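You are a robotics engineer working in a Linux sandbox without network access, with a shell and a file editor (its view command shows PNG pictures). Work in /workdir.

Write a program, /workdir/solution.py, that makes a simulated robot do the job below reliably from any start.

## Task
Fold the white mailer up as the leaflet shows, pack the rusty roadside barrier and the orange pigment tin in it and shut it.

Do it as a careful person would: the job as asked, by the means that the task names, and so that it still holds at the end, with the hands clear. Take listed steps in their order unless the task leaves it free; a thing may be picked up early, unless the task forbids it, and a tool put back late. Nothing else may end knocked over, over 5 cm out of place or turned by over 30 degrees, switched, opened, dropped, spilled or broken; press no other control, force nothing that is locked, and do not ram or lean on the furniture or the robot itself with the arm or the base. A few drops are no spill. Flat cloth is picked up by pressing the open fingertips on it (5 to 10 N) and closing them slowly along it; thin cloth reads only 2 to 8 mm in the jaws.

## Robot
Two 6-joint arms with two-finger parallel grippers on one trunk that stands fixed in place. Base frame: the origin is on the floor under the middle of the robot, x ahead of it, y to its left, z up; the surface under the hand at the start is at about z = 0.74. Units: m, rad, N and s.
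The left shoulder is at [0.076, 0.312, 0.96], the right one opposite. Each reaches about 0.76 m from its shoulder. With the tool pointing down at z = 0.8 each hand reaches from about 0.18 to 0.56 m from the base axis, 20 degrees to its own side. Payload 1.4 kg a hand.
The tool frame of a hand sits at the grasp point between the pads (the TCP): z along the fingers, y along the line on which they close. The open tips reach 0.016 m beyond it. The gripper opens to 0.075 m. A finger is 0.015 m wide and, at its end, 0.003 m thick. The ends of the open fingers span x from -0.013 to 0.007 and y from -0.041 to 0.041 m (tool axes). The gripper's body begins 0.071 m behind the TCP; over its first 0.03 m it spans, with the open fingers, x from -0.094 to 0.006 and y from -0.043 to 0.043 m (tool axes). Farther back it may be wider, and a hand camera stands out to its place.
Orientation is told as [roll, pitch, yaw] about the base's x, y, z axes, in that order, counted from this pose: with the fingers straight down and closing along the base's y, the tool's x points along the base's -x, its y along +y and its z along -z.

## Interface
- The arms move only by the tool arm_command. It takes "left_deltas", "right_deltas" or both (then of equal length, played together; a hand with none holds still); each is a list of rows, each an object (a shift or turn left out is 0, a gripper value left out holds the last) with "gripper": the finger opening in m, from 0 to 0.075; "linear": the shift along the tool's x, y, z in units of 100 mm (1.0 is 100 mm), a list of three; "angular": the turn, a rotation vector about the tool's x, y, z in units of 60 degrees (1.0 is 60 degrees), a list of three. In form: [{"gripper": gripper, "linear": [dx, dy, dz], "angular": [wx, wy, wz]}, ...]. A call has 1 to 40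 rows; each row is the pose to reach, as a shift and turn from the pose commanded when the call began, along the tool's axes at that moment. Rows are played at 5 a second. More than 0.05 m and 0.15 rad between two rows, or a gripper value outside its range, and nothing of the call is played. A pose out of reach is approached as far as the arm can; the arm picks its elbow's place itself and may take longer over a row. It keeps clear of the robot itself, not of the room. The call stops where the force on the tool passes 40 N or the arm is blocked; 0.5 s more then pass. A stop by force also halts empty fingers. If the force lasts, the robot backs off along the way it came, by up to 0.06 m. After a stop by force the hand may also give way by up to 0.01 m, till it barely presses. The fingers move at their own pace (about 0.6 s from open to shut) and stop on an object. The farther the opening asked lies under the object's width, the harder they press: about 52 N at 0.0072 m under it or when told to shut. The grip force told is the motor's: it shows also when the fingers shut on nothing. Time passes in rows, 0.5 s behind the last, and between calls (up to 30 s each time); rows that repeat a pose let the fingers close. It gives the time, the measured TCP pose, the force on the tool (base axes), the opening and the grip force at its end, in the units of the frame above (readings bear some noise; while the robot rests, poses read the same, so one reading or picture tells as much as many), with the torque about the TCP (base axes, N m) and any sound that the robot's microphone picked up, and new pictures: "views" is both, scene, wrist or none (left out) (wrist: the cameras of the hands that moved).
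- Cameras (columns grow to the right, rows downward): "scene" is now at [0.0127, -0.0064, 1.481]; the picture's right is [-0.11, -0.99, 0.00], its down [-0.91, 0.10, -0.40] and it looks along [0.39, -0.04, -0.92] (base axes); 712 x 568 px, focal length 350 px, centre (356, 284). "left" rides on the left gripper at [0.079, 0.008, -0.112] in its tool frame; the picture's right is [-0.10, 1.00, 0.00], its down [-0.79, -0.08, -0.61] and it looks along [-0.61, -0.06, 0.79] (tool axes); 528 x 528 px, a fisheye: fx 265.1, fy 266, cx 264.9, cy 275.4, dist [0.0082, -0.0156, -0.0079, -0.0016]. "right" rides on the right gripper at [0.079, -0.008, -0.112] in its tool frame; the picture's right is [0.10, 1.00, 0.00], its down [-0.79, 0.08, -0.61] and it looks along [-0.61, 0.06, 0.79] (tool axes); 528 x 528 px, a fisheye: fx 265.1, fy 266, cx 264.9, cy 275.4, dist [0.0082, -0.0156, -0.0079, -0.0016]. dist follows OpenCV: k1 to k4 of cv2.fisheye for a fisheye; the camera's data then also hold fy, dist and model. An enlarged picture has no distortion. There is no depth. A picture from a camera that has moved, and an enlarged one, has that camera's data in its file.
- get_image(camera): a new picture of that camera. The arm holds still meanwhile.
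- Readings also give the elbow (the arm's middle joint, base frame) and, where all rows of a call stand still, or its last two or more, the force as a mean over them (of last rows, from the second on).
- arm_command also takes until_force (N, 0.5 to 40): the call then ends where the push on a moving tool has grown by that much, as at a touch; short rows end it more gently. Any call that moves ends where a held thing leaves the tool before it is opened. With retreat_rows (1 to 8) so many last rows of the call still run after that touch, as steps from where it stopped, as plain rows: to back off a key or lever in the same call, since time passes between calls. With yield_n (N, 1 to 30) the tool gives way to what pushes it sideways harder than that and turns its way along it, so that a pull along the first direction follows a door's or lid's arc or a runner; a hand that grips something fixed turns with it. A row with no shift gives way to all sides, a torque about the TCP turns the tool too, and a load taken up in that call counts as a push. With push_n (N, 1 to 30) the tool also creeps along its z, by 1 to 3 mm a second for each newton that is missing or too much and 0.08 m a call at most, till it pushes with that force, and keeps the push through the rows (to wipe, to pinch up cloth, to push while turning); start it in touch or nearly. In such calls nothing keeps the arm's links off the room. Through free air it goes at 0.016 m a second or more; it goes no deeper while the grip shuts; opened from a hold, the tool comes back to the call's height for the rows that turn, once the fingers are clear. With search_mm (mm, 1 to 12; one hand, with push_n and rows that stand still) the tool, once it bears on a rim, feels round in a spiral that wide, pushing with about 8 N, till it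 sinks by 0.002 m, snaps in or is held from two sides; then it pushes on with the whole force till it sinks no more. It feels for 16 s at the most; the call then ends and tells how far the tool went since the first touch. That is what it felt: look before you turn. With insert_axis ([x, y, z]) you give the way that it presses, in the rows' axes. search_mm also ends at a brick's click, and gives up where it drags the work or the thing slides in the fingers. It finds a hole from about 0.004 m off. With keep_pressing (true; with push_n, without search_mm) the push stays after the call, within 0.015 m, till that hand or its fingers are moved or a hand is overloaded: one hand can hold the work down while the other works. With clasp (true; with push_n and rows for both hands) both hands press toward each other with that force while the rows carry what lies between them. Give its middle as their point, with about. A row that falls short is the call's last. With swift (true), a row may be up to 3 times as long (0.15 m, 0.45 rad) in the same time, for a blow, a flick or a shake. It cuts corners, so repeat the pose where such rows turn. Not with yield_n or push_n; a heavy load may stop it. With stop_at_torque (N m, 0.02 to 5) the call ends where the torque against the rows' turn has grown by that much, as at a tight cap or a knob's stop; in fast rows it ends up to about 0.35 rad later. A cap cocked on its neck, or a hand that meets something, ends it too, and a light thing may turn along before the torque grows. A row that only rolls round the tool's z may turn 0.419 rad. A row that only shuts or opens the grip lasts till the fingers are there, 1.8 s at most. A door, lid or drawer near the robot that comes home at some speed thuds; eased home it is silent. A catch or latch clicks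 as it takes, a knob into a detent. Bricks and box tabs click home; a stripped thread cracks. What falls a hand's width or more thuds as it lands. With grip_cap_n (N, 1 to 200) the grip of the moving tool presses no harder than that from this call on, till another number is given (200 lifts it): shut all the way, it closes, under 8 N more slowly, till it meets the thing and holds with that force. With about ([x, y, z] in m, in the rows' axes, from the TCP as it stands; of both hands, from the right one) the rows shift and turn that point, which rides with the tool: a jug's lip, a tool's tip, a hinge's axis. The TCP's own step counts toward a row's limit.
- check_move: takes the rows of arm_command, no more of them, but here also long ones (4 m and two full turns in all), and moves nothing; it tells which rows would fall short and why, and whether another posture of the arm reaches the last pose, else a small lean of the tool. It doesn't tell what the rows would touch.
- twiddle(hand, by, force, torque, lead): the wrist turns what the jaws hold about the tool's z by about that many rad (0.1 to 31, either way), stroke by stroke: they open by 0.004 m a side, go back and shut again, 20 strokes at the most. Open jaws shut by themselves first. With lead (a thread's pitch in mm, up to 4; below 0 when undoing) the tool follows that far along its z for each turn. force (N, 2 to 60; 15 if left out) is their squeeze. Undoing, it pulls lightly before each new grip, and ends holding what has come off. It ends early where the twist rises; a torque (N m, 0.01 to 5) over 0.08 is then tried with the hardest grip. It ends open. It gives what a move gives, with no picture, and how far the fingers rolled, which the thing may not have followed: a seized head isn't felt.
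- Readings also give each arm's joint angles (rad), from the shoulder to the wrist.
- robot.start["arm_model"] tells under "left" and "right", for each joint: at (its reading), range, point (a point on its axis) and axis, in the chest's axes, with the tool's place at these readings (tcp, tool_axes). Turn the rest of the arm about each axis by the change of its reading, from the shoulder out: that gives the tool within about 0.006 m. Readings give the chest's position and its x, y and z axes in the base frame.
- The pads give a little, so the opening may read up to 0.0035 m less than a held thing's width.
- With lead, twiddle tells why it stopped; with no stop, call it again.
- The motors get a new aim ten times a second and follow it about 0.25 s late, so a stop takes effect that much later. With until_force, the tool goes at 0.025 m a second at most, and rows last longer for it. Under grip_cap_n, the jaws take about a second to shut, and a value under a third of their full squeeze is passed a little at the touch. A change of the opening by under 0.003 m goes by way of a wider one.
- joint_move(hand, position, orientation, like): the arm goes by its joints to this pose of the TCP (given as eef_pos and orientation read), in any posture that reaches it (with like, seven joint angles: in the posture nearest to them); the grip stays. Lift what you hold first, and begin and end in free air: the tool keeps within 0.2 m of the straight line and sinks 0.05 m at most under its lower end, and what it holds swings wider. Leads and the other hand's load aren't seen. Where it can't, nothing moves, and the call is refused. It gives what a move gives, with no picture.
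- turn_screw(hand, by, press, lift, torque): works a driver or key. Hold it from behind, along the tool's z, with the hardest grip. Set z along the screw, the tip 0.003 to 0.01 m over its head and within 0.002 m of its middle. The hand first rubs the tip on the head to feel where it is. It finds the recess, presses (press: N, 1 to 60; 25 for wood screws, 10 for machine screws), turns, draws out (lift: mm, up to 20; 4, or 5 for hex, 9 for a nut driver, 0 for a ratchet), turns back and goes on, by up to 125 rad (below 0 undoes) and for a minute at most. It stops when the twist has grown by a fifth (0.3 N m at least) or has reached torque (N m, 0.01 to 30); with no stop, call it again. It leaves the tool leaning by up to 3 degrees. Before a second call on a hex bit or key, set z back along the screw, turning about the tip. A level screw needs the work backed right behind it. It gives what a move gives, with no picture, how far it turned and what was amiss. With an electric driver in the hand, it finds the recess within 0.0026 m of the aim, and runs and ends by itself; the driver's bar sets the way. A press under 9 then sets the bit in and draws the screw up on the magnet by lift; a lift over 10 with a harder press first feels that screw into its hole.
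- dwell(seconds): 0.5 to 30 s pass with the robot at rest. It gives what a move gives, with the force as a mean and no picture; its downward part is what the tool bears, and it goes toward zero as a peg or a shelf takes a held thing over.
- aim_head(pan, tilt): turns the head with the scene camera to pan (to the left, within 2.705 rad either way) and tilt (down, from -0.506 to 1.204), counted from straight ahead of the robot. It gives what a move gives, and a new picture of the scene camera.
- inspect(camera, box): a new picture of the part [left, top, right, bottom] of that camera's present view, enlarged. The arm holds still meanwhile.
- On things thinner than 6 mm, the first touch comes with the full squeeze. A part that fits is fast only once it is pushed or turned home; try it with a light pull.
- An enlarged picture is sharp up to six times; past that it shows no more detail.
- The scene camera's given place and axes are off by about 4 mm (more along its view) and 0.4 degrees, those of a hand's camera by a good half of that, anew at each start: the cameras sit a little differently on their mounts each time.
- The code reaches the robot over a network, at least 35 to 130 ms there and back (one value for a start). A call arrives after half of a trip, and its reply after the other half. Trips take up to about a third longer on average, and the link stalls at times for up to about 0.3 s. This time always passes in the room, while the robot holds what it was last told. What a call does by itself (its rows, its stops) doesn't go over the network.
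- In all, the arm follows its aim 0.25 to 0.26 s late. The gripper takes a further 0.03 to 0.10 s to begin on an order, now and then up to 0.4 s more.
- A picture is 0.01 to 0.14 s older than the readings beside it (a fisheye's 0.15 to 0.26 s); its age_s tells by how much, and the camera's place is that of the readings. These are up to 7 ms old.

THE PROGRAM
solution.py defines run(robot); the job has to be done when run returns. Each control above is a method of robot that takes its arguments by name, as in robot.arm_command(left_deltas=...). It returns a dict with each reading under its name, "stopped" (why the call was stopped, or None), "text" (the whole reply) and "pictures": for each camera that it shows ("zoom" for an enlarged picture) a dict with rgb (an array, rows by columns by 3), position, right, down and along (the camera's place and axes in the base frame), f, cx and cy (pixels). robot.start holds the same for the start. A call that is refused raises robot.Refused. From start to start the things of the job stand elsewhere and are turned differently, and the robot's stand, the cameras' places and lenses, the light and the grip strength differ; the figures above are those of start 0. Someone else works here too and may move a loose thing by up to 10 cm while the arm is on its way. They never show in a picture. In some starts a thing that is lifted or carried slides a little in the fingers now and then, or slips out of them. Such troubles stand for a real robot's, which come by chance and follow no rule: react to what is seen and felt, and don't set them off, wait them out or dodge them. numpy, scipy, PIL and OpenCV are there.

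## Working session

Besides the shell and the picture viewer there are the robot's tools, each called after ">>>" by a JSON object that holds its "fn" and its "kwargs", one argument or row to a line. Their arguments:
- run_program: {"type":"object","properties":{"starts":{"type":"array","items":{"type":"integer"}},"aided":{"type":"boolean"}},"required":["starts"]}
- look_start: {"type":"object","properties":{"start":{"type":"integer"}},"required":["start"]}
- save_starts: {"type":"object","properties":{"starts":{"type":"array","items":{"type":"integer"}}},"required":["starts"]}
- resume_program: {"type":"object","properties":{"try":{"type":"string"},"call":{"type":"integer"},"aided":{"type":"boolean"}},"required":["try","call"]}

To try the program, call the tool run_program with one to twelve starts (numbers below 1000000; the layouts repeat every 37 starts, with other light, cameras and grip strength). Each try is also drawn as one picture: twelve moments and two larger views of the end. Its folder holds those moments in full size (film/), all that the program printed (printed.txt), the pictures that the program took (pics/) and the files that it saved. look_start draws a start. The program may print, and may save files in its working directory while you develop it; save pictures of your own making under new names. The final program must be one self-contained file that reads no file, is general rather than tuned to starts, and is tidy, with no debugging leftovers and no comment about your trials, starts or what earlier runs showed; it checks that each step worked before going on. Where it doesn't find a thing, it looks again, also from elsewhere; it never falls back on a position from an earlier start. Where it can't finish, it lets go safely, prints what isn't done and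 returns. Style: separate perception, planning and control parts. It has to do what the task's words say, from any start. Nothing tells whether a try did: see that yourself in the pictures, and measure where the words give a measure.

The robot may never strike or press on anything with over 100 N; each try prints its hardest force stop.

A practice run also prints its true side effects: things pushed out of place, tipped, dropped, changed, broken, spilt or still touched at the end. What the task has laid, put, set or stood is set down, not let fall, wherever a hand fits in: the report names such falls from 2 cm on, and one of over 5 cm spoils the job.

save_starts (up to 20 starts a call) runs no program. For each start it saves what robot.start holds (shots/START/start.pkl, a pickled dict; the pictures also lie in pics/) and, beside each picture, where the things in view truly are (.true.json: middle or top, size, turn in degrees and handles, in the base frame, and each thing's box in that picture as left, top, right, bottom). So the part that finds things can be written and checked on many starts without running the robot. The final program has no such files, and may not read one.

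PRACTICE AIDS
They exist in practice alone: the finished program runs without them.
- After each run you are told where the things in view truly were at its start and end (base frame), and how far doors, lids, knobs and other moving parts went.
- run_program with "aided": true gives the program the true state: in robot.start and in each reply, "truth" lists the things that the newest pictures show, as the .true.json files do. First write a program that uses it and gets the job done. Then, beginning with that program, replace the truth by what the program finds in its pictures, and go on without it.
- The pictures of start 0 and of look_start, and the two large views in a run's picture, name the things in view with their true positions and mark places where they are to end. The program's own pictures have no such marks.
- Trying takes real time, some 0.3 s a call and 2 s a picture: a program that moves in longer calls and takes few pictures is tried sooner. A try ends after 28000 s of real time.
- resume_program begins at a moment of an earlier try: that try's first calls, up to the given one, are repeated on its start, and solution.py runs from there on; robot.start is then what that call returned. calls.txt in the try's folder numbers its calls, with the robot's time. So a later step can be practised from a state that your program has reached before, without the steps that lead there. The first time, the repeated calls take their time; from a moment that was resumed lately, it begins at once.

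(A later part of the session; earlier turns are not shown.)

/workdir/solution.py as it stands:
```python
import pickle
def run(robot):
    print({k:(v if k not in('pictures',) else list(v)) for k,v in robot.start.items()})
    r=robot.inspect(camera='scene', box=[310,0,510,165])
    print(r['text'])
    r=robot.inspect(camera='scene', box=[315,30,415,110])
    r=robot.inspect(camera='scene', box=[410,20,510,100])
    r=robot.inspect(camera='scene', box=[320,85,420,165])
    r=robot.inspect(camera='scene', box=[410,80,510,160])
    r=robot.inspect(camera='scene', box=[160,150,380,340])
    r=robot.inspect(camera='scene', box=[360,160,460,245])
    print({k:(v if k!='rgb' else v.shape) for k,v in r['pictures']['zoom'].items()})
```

View /workdir/pics/leaflet.png

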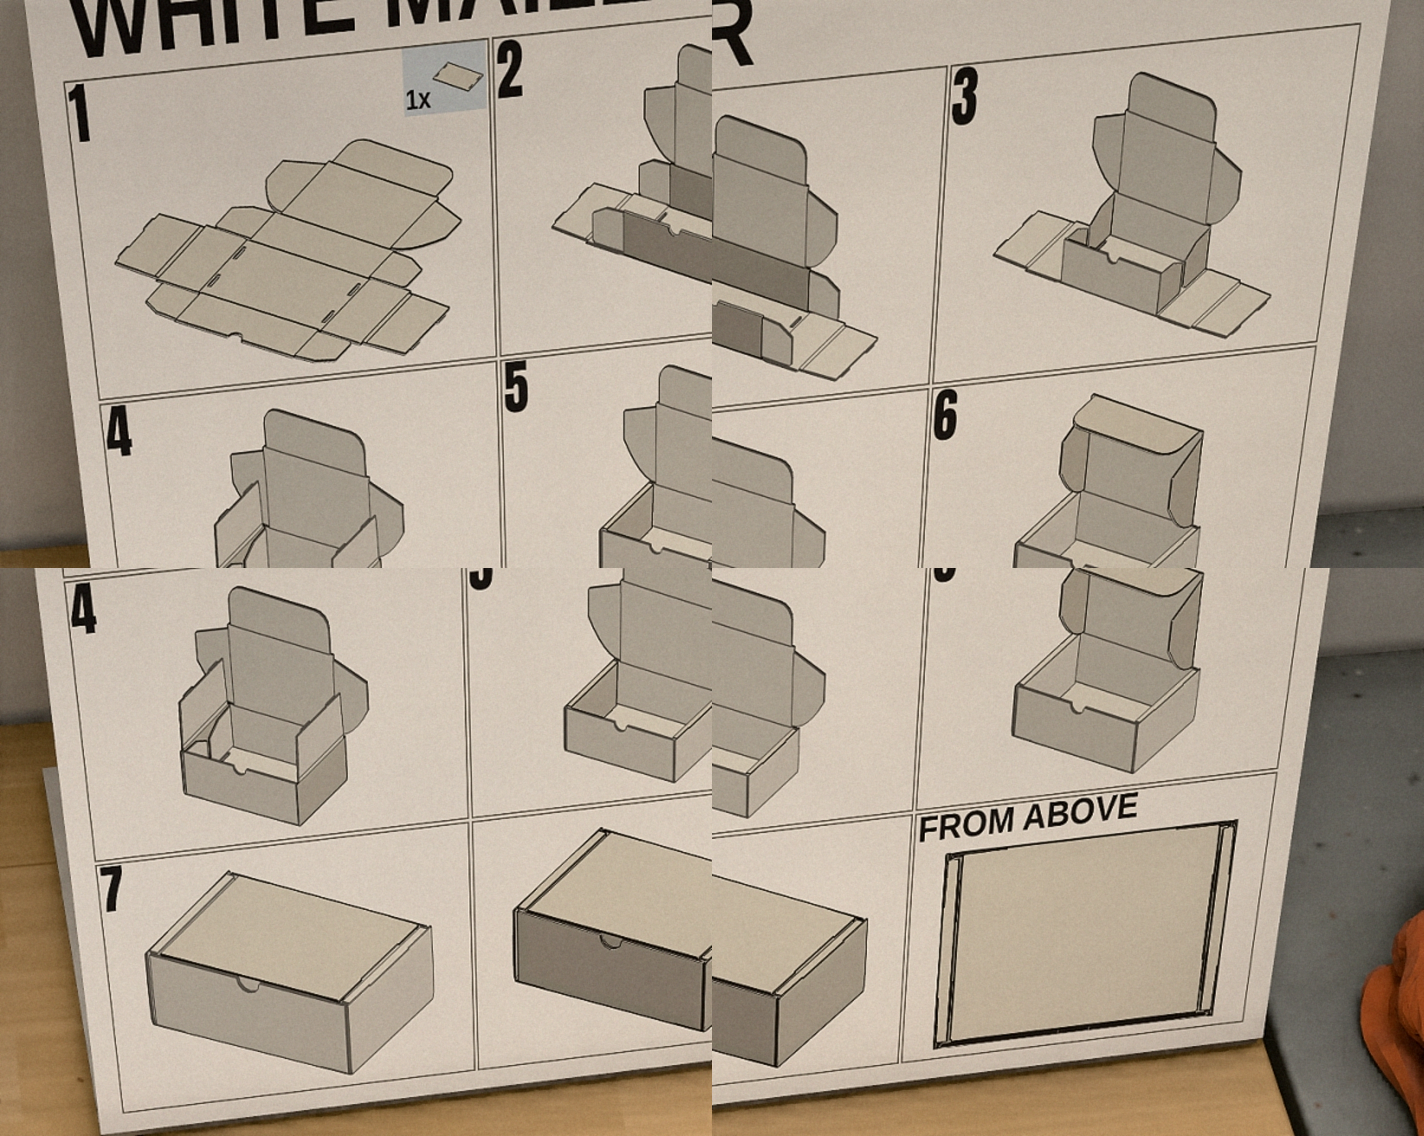

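View /workdir/pics/starts0.png

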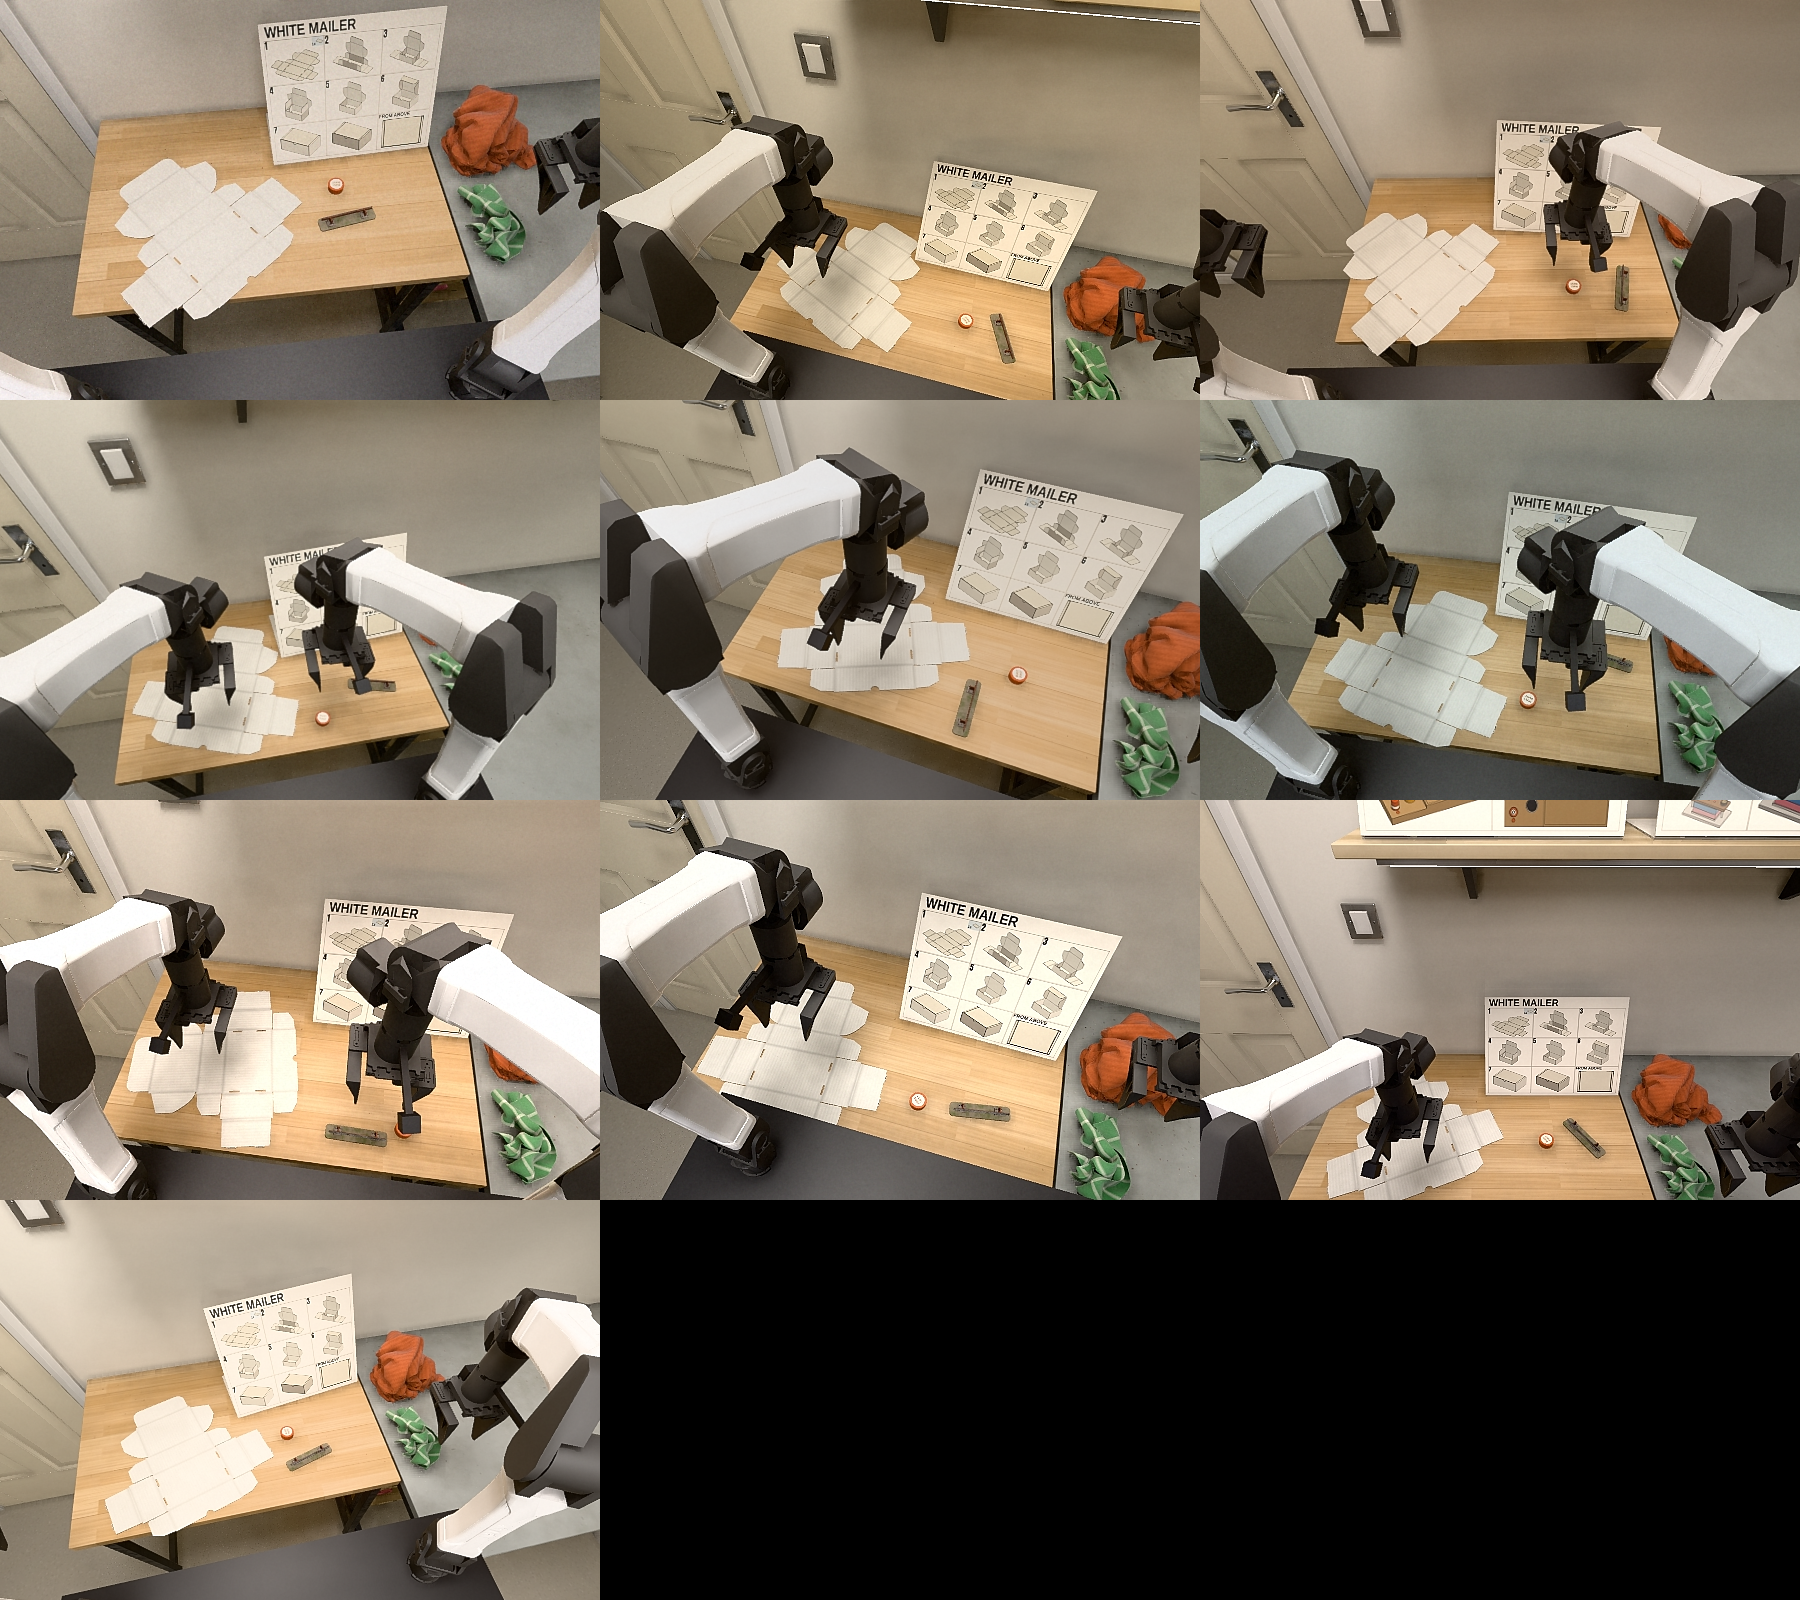

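View /workdir/pics/starts10.png

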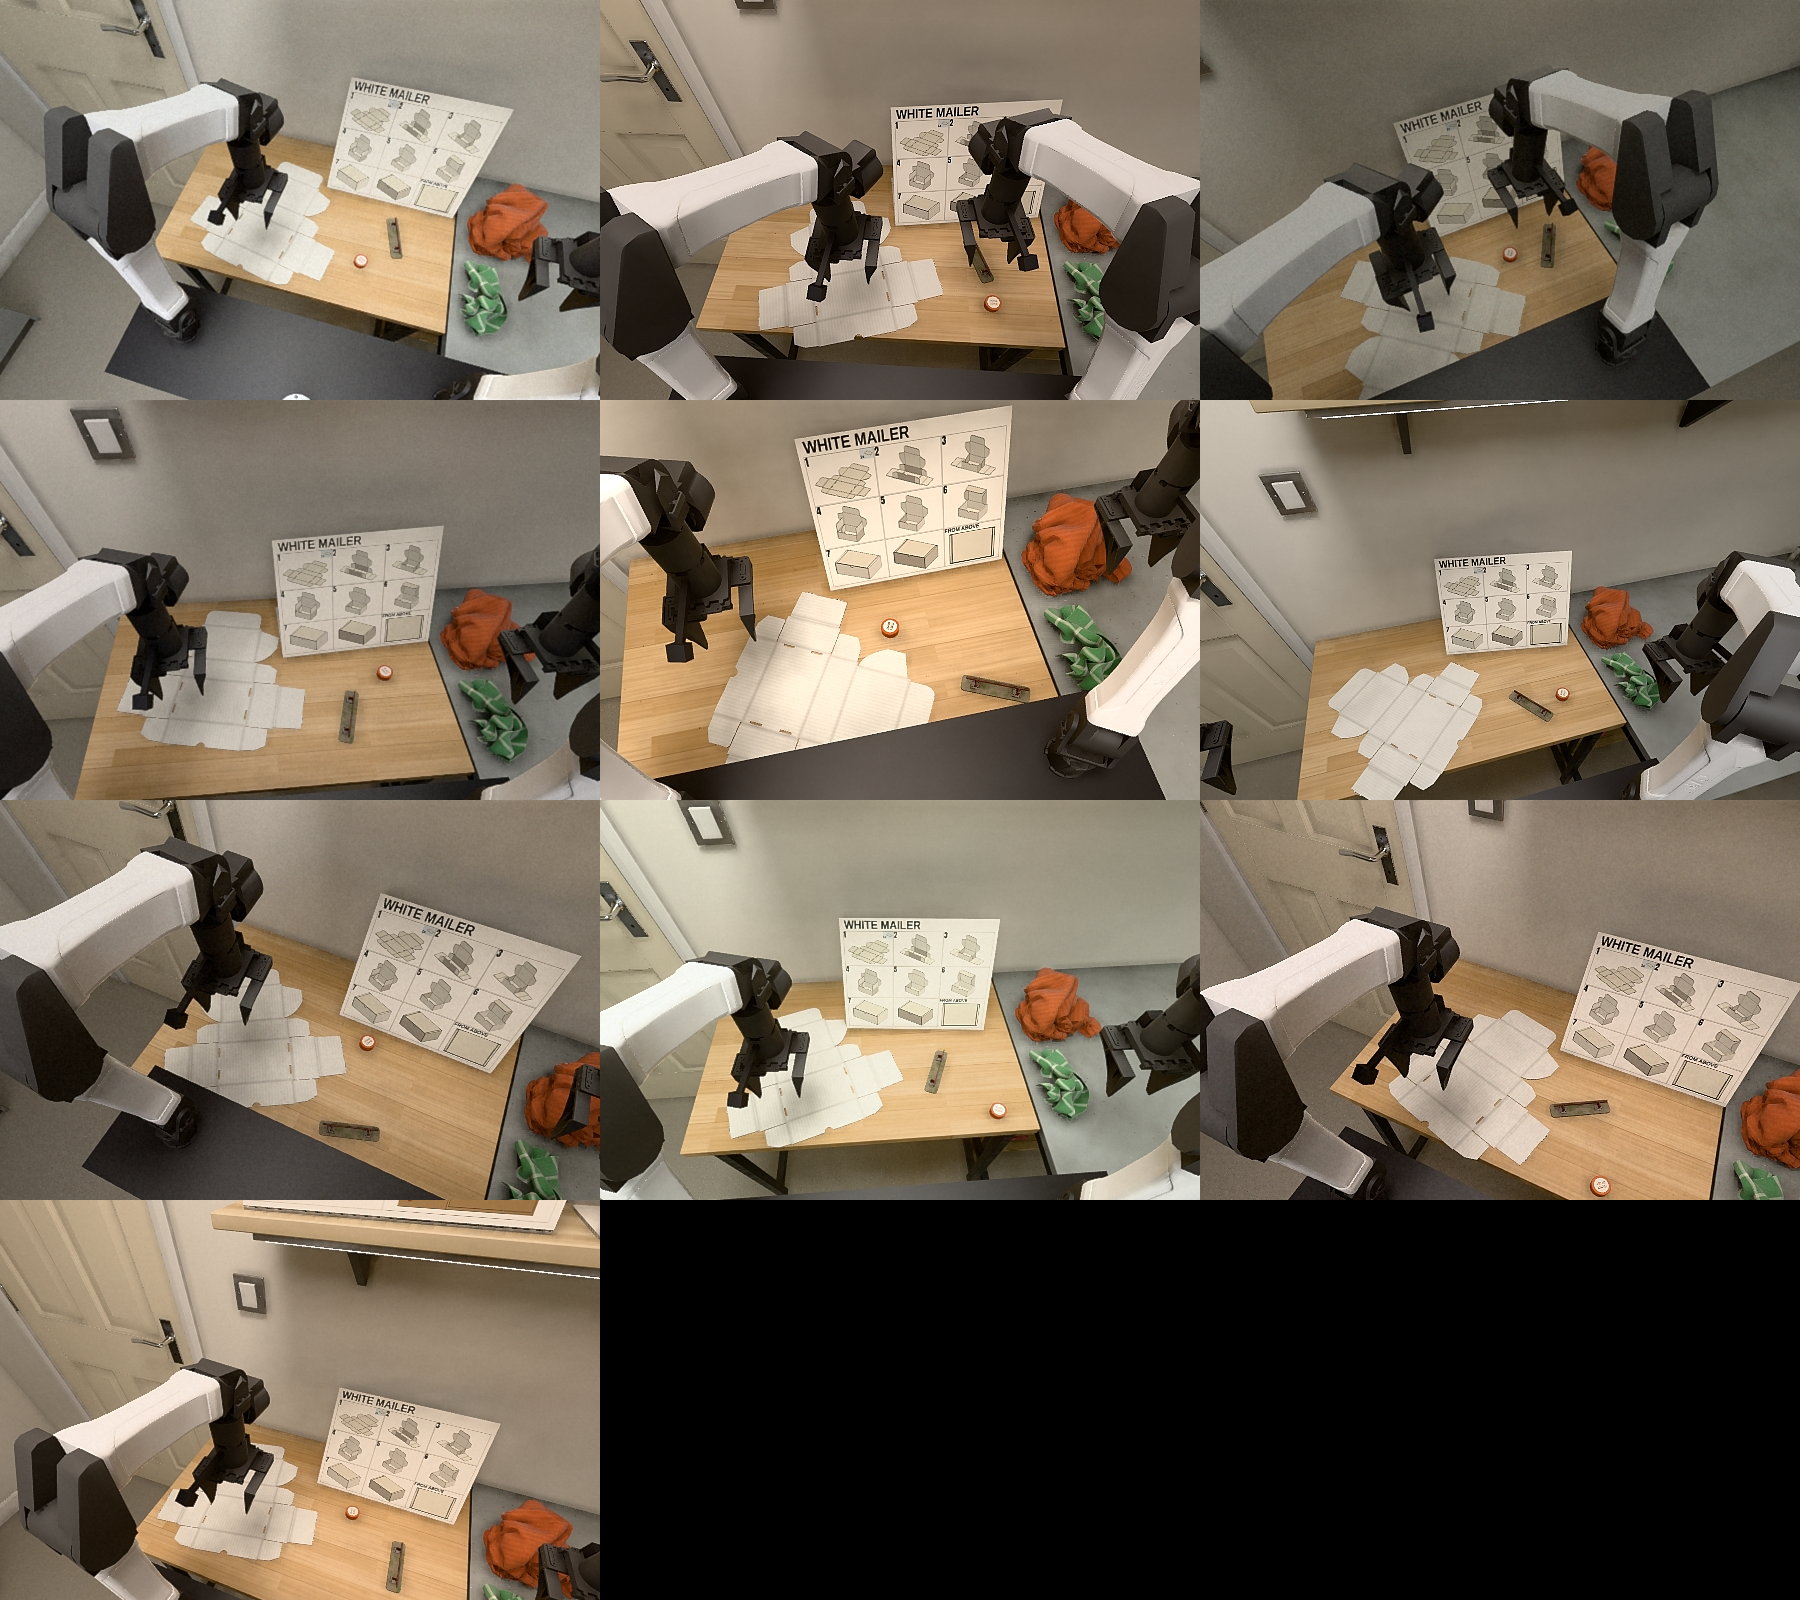

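```bash
cd /workdir && mkdir -p dev && cat > dev/util.py <<'EOF'
import json, numpy as np, cv2
from PIL import Image
def load(path):
    d=json.load(open(path+'.json'))
    for k in ('position','right','down','along'): d[k]=np.array(d[k],float)
    d['rgb']=np.array(Image.open(path+'.png').convert('RGB'))
    return d
def proj(c,P):
    P=np.asarray(P,float)-c['position']
    x,y,z=P@c['right'],P@c['down'],P@c['along']
    if c.get('model')=='fisheye':
        r=np.hypot(x,y); th=np.arctan2(r,z); k=c['dist']
        td=th*(1+k[0]*th**2+k[1]*th**4+k[2]*th**6+k[3]*th**8)
        s=td/np.maximum(r,1e-9)
        return np.stack([c['cx']+c['f']*x*s,c['cy']+c['fy']*y*s],-1)
    return np.stack([c['cx']+c['f']*x/z,c['cy']+c['f']*y/z],-1)
EOF
cat > dev/rect.py <<'EOF'
import sys; sys.path.insert(0,'/workdir/dev')
from util import *
c=load('/workdir/runs/002_start0/pics/006_zoom')
yaw=np.radians(-52); ex=np.array([np.cos(yaw),np.sin(yaw),0]); ey=np.array([-np.sin(yaw),np.cos(yaw),0])
S=3
xs=np.arange(-260,260,1/S); ys=np.arange(330,-150,-1/S)
X,Y=np.meshgrid(xs,ys)
P=np.array([.445,.142,.743])+X[...,None]*ex/1000+Y[...,None]*ey/1000
uv=proj(c,P).astype(np.float32)
im=cv2.remap(c['rgb'],uv[...,0],uv[...,1],cv2.INTER_CUBIC)
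for x in range(-250,260,50):
    cv2.line(im,((x+260)*S,0),((x+260)*S,20),(255,0,0)); cv2.putText(im,str(x),((x+260)*S,35),0,.5,(255,0,0))
for y in range(-150,330,50):
    cv2.line(im,(0,(330-y)*S),(20,(330-y)*S),(255,0,0)); cv2.putText(im,str(y),(22,(330-y)*S),0,.5,(255,0,0))
Image.fromarray(im).save('/workdir/pics/rect.png')
EOF
python3 dev/rect.py
```

```text
(no output)
```

View /workdir/pics/rect.png

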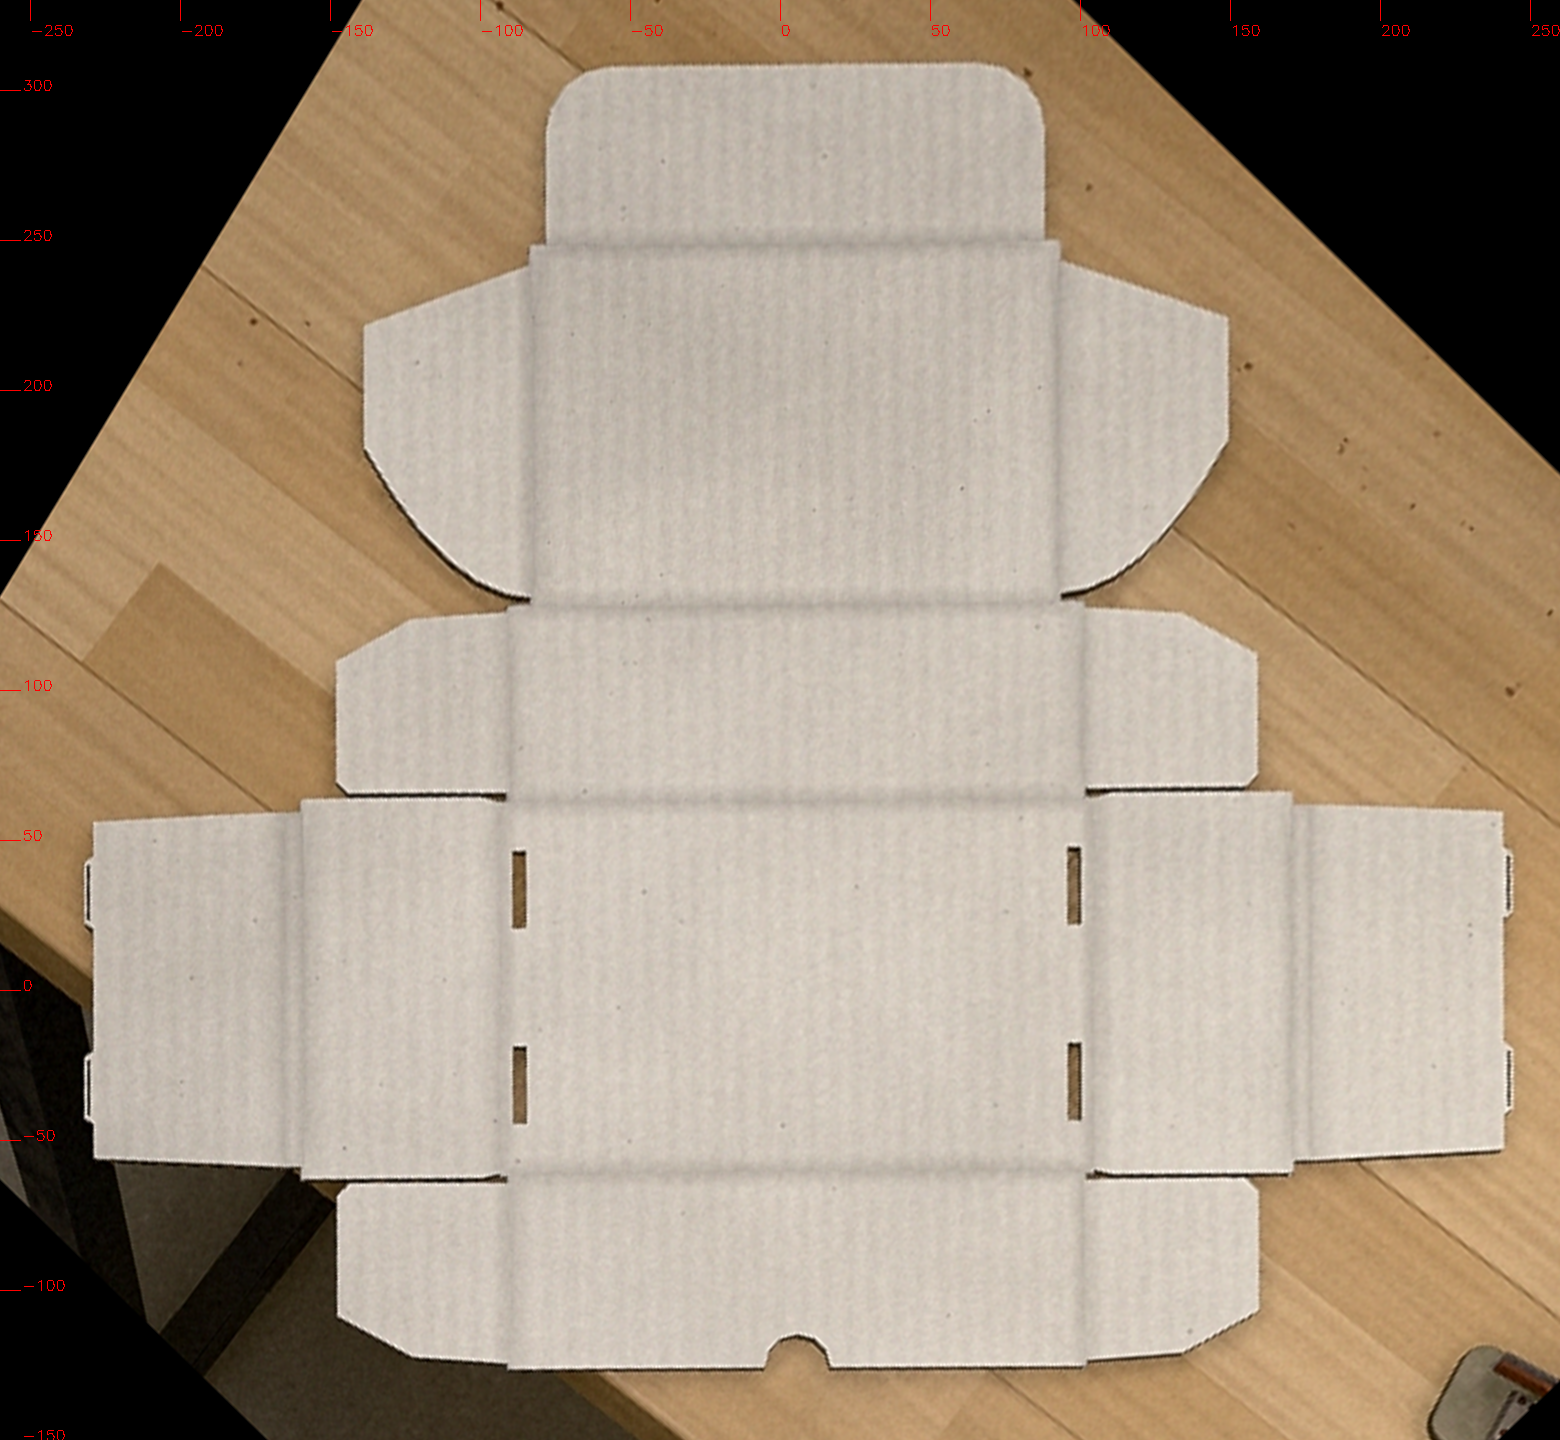

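```bash
cd /workdir
cat > dev/core.py <<'EOF'
import numpy as np
import cv2
from scipy.spatial.transform import Rotation

DOWN = np.diag([-1.0, 1.0, -1.0])
UP = np.array([0.0, 0.0, 1.0])
HANDS = ("left", "right")


def unit(v):
    v = np.asarray(v, float)
    return v / np.linalg.norm(v)


def rot(axis, angle):
    return cv2.Rodrigues(unit(axis) * float(angle))[0]


def rotvec(R):
    return Rotation.from_matrix(R).as_rotvec()


def from_rpy(rpy):
    return Rotation.from_euler("xyz", rpy).as_matrix() @ DOWN


def to_rpy(R):
    return Rotation.from_matrix(R @ DOWN).as_euler("xyz")


def tool_frame(z, y):
    z = unit(z)
    y = unit(np.asarray(y, float) - z * np.dot(y, z))
    return np.column_stack([np.cross(y, z), y, z])


class Kinematics:
    JOINTS = [0, 1, 3, 4, 5, 6]

    def __init__(self, model, chest):
        j = self.JOINTS
        self.at = np.array(model["at"])[j]
        self.range = np.array(model["range"])[j]
        self.point = np.array(model["point"])[j] + chest
        self.axis = np.array([unit(model["axis"][i]) for i in j])
        self.tcp = np.array(model["tcp"]) + chest
        u, _, vt = np.linalg.svd(np.array(model["tool_axes"]))
        self.axes = (u @ vt).T

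    def forward(self, q):
        R, t = np.eye(3), np.zeros(3)
        points, axes = [], []
        for a, p, d in zip(self.axis, self.point, q - self.at):
            points.append(R @ p + t)
            axes.append(R @ a)
            step = cv2.Rodrigues(a * d)[0]
            t = t + R @ (p - step @ p)
            R = R @ step
        return R @ self.tcp + t, R @ self.axes, np.array(points), np.array(axes)

    def inverse(self, p, R, q):
        q = np.array(q, float)
        for _ in range(60):
            tcp, axes_now, points, axes = self.forward(q)
            error = np.r_[p - tcp, 0.2 * cv2.Rodrigues(R @ axes_now.T)[0].ravel()]
            if np.linalg.norm(error) < 1e-4:
                break
            J = np.vstack([np.cross(axes, tcp - points).T, 0.2 * axes.T])
            step = J.T @ np.linalg.solve(J @ J.T + 1e-4 * np.eye(6), error)
            q = np.clip(q + step * min(1.0, 0.4 / np.abs(step).max()), *self.range.T)
        return q, float(np.linalg.norm(error))


class Arms:
    def __init__(self, robot):
        self.robot = robot
        self.last = robot.start
        chest = np.array(robot.start["chest position"])
        self.kin = {h: Kinematics(robot.start["arm_model"][h], chest) for h in HANDS}
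        self.aim = {h: self.pose(h) for h in HANDS}
        self.grip = {h: min(0.075, self.last[h + "_grip_width"]) for h in HANDS}

    def pose(self, h):
        return np.array(self.last[h + "_eef_pos"]), from_rpy(self.last[h + "_orientation"])

    def joints(self, h):
        return np.array(self.last[h + "_joint angles"])[Kinematics.JOINTS]

    def force(self, h):
        return np.array(self.last[h + "_force"])

    def jump(self, h, p, R):
        self.last = self.robot.joint_move(hand=h, position=[float(v) for v in p], orientation=[float(v) for v in to_rpy(R)])
        self.aim[h] = (np.array(p, float), R)
        return self.last

    def play(self, rows, **options):
        args = {}
        for h, poses in rows.items():
            p0, R0 = self.aim[h]
            args[h + "_deltas"] = [
                {"gripper": float(g), "linear": (R0.T @ (p - p0) * 10).tolist(),
                 "angular": (rotvec(R0.T @ R) / (np.pi / 3)).tolist()} for p, R, g in poses]
        self.last = self.robot.arm_command(**args, **options)
        for h, poses in rows.items():
            self.aim[h] = self.pose(h) if self.last["stopped"] else poses[-1][:2]
            self.grip[h] = poses[-1][2]
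        return self.last

    def move(self, paths, step=0.03, turn=0.12, **options):
        count = max(len(v) for v in paths.values())
        rows = {h: [] for h in paths}
        now = {h: (*self.aim[h], self.grip[h]) for h in paths}
        for i in range(count):
            goal = {}
            for h, path in paths.items():
                w = path[min(i, len(path) - 1)]
                goal[h] = (np.array(w[0], float), w[1], w[2] if len(w) > 2 else now[h][2])
            spin = {h: rotvec(goal[h][1] @ now[h][1].T) for h in paths}
            n = max(1, *(int(np.ceil(max(np.linalg.norm(goal[h][0] - now[h][0]) / step,
                                         np.linalg.norm(spin[h]) / turn) - 1e-6)) for h in paths))
            for h in paths:
                for s in np.arange(1, n + 1) / n:
                    rows[h].append((now[h][0] + s * (goal[h][0] - now[h][0]),
                                    cv2.Rodrigues(spin[h] * s)[0] @ now[h][1], goal[h][2]))
            now = goal
        total = len(next(iter(rows.values())))
        for i in range(0, total, 40):
            if self.play({h: r[i:i + 40] for h, r in rows.items()}, **options)["stopped"]:
                break
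        return self.last
EOF
cat > dev/dbg.py <<'EOF'

np.set_printoptions(precision=4, suppress=True, linewidth=200)
def show(A, tag, hands=HANDS):
    r = A.last
    for h in hands:
        p, R = A.pose(h)
        print(f"{tag} t={r['time']:.1f} {h[0]} p={p} e={np.round((p-A.aim[h][0])*1000,1)} r={np.round(np.degrees(rotvec(R@A.aim[h][1].T)),1)} F={np.round(A.force(h),1)} g={r[h+'_grip_width']:.4f}", r['stopped'] or '', r.get('sound',''))
EOF
cat > dev/e1.py <<'EOF'
import os
def run(robot):
    print(os.getcwd(), os.path.exists('/workdir/dev/core.py'))
    A=Arms(robot)
    h='right'
    r=A.jump(h,[0.36,-0.10,0.92],DOWN); show(A,'jump',[h]); print(r['text'])
    for k in range(3):
        A.last=robot.dwell(seconds=1); show(A,'dwell',[h])
    def shot():
        robot.inspect(camera='scene',box=[270,120,510,320]); robot.get_image(camera='right')
    shot()
    R=rot(UP,1.57)@DOWN
    r=A.move({h:[([0.36,-0.10,0.92],R,0.0)]}); show(A,'yaw',[h]); print(r['text']); shot()
    R=rot([1,0,0],1.0)@rot(UP,1.57)@DOWN
    A.move({h:[([0.40,0.0,0.88],R,0.03)]}); show(A,'tilt',[h]); shot()
    R=rot([1,0,0],1.0)@DOWN
    A.move({h:[([0.40,0.0,0.88],R,0.03)]}); show(A,'tilt',[h]); shot()
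    A.move({h:[([0.38,-0.06,0.85],DOWN,0.0)]}); show(A,'back',[h])
    for d in ([.02,0,0],[-.02,0,0],[0,.02,0],[0,-.02,0],[0,0,.02],[0,0,-.02],[.003,0,0],[.003,0,0],[.003,0,0],[-.003,0,0],[-.003,0,0],[-.003,0,0]):
        A.move({h:[(A.aim[h][0]+d,DOWN)]},step=0.01); show(A,str(d),[h])
    for z in (0.79,0.775,0.77,0.765,0.76,0.755,0.75,0.745,0.74,0.735,0.73):
        A.move({h:[([0.38,-0.06,z],DOWN)]},step=0.01); show(A,str(z),[h])
    shot()
    for x in (0.385,0.39,0.395,0.40,0.41,0.42):
        A.move({h:[([x,-0.06,0.745],DOWN)]},step=0.01); show(A,str(x),[h])
    A.move({h:[([0.40,-0.06,0.80],DOWN)]},step=0.02); show(A,'up',[h])
    r=A.move({h:[([0.40,-0.06,0.73],DOWN)]},step=0.005,until_force=3); show(A,'touch',[h]); print(r['text']); print(r.keys())
    r=A.move({h:[(A.aim[h][0]+[0,0,0.03],A.aim[h][1])]},step=0.005); show(A,'up',[h])
    r=robot.check_move(right_deltas=[{'linear':[-3,0,0]}]); print(r)
EOF
cat > mk.sh <<'EOF'
#!/bin/bash
cd /workdir/dev; out=""; for f in "$@"; do out="$out $f.py"; done; cat $out > ../solution.py; python3 -m py_compile ../solution.py
EOF
chmod +x mk.sh; ./mk.sh core dbg e1
```

```text
(no output)
```

>>> {"fn": "run_program", "kwargs": {
  "starts": [0]
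}}

```text
start 0: the program ran to its end; ended at 51 s after 51 calls; force stops 0; side effects: none; picture: runs/003_start0/film.png
truly, at the start (base frame, m): white mailer middle [0.445, 0.142, 0.741], turned -52.0 degrees; rusty roadside barrier middle [0.484, -0.181, 0.752], turned 99.0 degrees; white mailer inside top [0.448, 0.144, 0.743], turned -52.0 degrees; orange pigment tin middle [0.58, -0.167, 0.749], turned 85.0 degrees; green rag middle [0.427, -0.524, 0.761], its own corners [[0.432, -0.464, 0.742], [0.345, -0.499, 0.742], [0.502, -0.503, 0.764], [0.529, -0.512, 0.741]], 24% lying open; white mailer left inner wall middle [0.32, 0.301, 0.741], turned to 0.0 degrees (shut 90.0, open 0.0); white mailer left wall top middle [0.342, 0.273, 0.741], turned to 0.0 degrees (shut 90.0, open 0.0); white mailer left back ear middle [0.442, 0.295, 0.741], turned to 0.0 degrees (shut 90.0, open 0.0); white mailer left lid wing middle [0.523, 0.345, 0.741], turned to 0.0 degrees (shut 90.0, open 0.0); white mailer left outer wall middle [0.364, 0.245, 0.741], turned to 0.0 degrees (shut 90.0, open 0.0); orange t-shirt middle [0.672, -0.572, 0.784], its own corners (two of the hem, then the upper outer ends) [[0.578, -0.581, 0.743], [0.682, -0.553, 0.742], [0.591, -0.701, 0.752], [0.603, -0.513, 0.741]], the middle of its top edge [0.782, -0.605, 0.745], 12% lying open; white mailer left front ear middle [0.296, 0.181, 0.741], turned to -0.0 degrees (shut 90.0, open 0.0); white mailer lid middle [0.592, 0.257, 0.741], turned to -0.0 degrees (shut 90.0, open 0.0); white mailer back wall middle [0.519, 0.2, 0.741], turned to -0.0 degrees (shut 90.0, open 0.0)
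truly, at the end (base frame, m): white mailer middle [0.445, 0.142, 0.741], turned -52.0 degrees; rusty roadside barrier middle [0.484, -0.181, 0.752], turned 99.0 degrees; white mailer inside top [0.448, 0.144, 0.743], turned -52.0 degrees; orange pigment tin middle [0.58, -0.167, 0.749], turned 85.0 degrees; white mailer right front ear middle [0.448, -0.012, 0.741], turned to -0.0 degrees (shut 90.0, open 0.0); white mailer front wall middle [0.371, 0.084, 0.741], turned to 0.0 degrees (shut 90.0, open 0.0); white mailer right outer wall middle [0.526, 0.039, 0.741], turned to 0.0 degrees (shut 90.0, open 0.0); white mailer right wall top middle [0.548, 0.01, 0.741], turned to 0.0 degrees (shut 90.0, open 0.0); white mailer right inner wall middle [0.57, -0.017, 0.741], turned to 0.0 degrees (shut 90.0, open 0.0); white mailer right back ear middle [0.593, 0.103, 0.741], turned to 0.0 degrees (shut 90.0, open 0.0); white mailer left front ear middle [0.296, 0.181, 0.741], turned to -0.0 degrees (shut 90.0, open 0.0); white mailer back wall middle [0.519, 0.2, 0.741], turned to -0.0 degrees (shut 90.0, open 0.0); white mailer left outer wall middle [0.364, 0.245, 0.741], turned to 0.0 degrees (shut 90.0, open 0.0); white mailer left inner wall middle [0.32, 0.301, 0.741], turned to 0.0 degrees (shut 90.0, open 0.0); white mailer left wall top middle [0.342, 0.273, 0.741], turned to 0.0 degrees (shut 90.0, open 0.0); white mailer left back ear middle [0.442, 0.295, 0.741], turned to 0.0 degrees (shut 90.0, open 0.0)
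truly, parts that move: white mailer left inner wall turns from 90 (shut) to 0 (open) degrees: 0 at the start, 0 to 0 on the way, 0 at the end; white mailer left wall top turns from 90 (shut) to 0 (open) degrees: 0 at the start, 0 to 0 on the way, 0 at the end; white mailer left back ear turns from 90 (shut) to 0 (open) degrees: 0 at the start, 0 to 0 on the way, 0 at the end; white mailer left lid wing turns from 90 (shut) to 0 (open) degrees: 0 at the start, 0 to 0 on the way, 0 at the end; white mailer left outer wall turns from 90 (shut) to 0 (open) degrees: 0 at the start, 0 to 0 on the way, 0 at the end; white mailer left front ear turns from 90 (shut) to 0 (open) degrees: -0 at the start, -0 to -0 on the way, -0 at the end; white mailer lid turns from 90 (shut) to 0 (open) degrees: -0 at the start, -0 to -0 on the way, -0 at the end; white mailer back wall turns from 90 (shut) to 0 (open) degrees: -0 at the start, -0 to -0 on the way, -0 at the end
-21.7   1.7  11.9] r=[-0.   4.3  0.5] F=[-8.5 -1.8  5.2] g=0.0000  
0.42 t=46.3 r p=[ 0.3904 -0.0582  0.7574] e=[-29.6   1.8  12.4] r=[-0.3  6.2  0.5] F=[-11.6  -4.2   5.6] g=0.0000  
up t=47.5 r p=[ 0.4    -0.0576  0.7977] e=[ 0.   2.4 -2.3] r=[0.6 0.3 0.3] F=[ 7.6  5.3 -2.3] g=0.0000  
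touch t=49.0 r p=[ 0.3997 -0.0588  0.7919] e=[0. 0. 0.] r=[0. 0. 0.] F=[-0.6 -1.  -0.2] g=0.0000 stopped in row 4 (right hand): the force on the tool changed by as much as was asked; the commanded pose now lies on the row's line, as far along as the tool got 
time: 49.0
left_eef_pos: [0.3187, 0.532, 0.9515]
left_orientation: [0.014, 0.0, 0.003]
left_force: [-0.1, -0.2, -0.3]
left_wrist_torque: [0.03, -0.01, -0.01]
left_grip_width: 0.0751
left_finger_force: 0.0
left_joint angles: [-0.649, 0.419, 0.0, 1.429, 1.285, 1.583, -0.646]
left_elbow: [0.1609, 0.377, 1.2011]
right_eef_pos: [0.3997, -0.0588, 0.7919]
right_orientation: [0.007, 0.003, 0.002]
right_force: [-0.6, -1.0, -0.2]
right_wrist_torque: [0.02, -0.02, 0.01]
right_grip_width: 0.0
right_finger_force: 40.4
right_joint angles: [0.559, 0.866, 0.0, 1.349, 0.927, 1.562, 0.557]
right_elbow: [0.2469, -0.1831, 1.1309]
right joints allow a turn about the tool's z of: [1.396, -2.618]
chest position: [0.0, -0.0, 0.9599]
chest axes: [[1.0, 0.0, 0.0], [0.0, 1.0, 0.0], [0.0, 0.0, 1.0]]
head pan, tilt: [-0.11, 1.164]
stopped in row 4 (right hand): the force on the tool changed by as much as was asked; the commanded pose now lies on the row's line, as far along as the tool got
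dict_keys(['stopped', 'text', 'time', 'left_eef_pos', 'left_orientation', 'left_force', 'left_wrist_torque', 'left_grip_width', 'left_finger_force', 'left_joint angles', 'left_elbow', 'right_eef_pos', 'right_orientation', 'right_force', 'right_wrist_torque', 'right_grip_width', 'right_finger_force', 'right_joint angles', 'right_elbow', "right joints allow a turn about the tool's z of", 'chest position', 'chest axes', 'head pan, tilt', 'stopped in row 4 (right hand)', 'pictures'])
up t=50.8 r p=[ 0.3985 -0.0609  0.8184] e=[-1.2 -2.1 -3.5] r=[-0.2  0.5 -0.1] F=[ 5.5  3.3 -2.3] g=0.0000  
{'stopped': None, 'text': 'right hand would fall short: row 1 (row 1: joint 4 at its end (1 is at the shoulder); short by 0.216 m and 0.0 rad; no clear posture reaches the last pose from here)', 'right hand would fall short': 'row 1 (row 1: joint 4 at its end (1 is at the shoulder); short by 0.216 m and 0.0 rad; no clear posture reaches the last pose from here)', 'pictures': {}}
```

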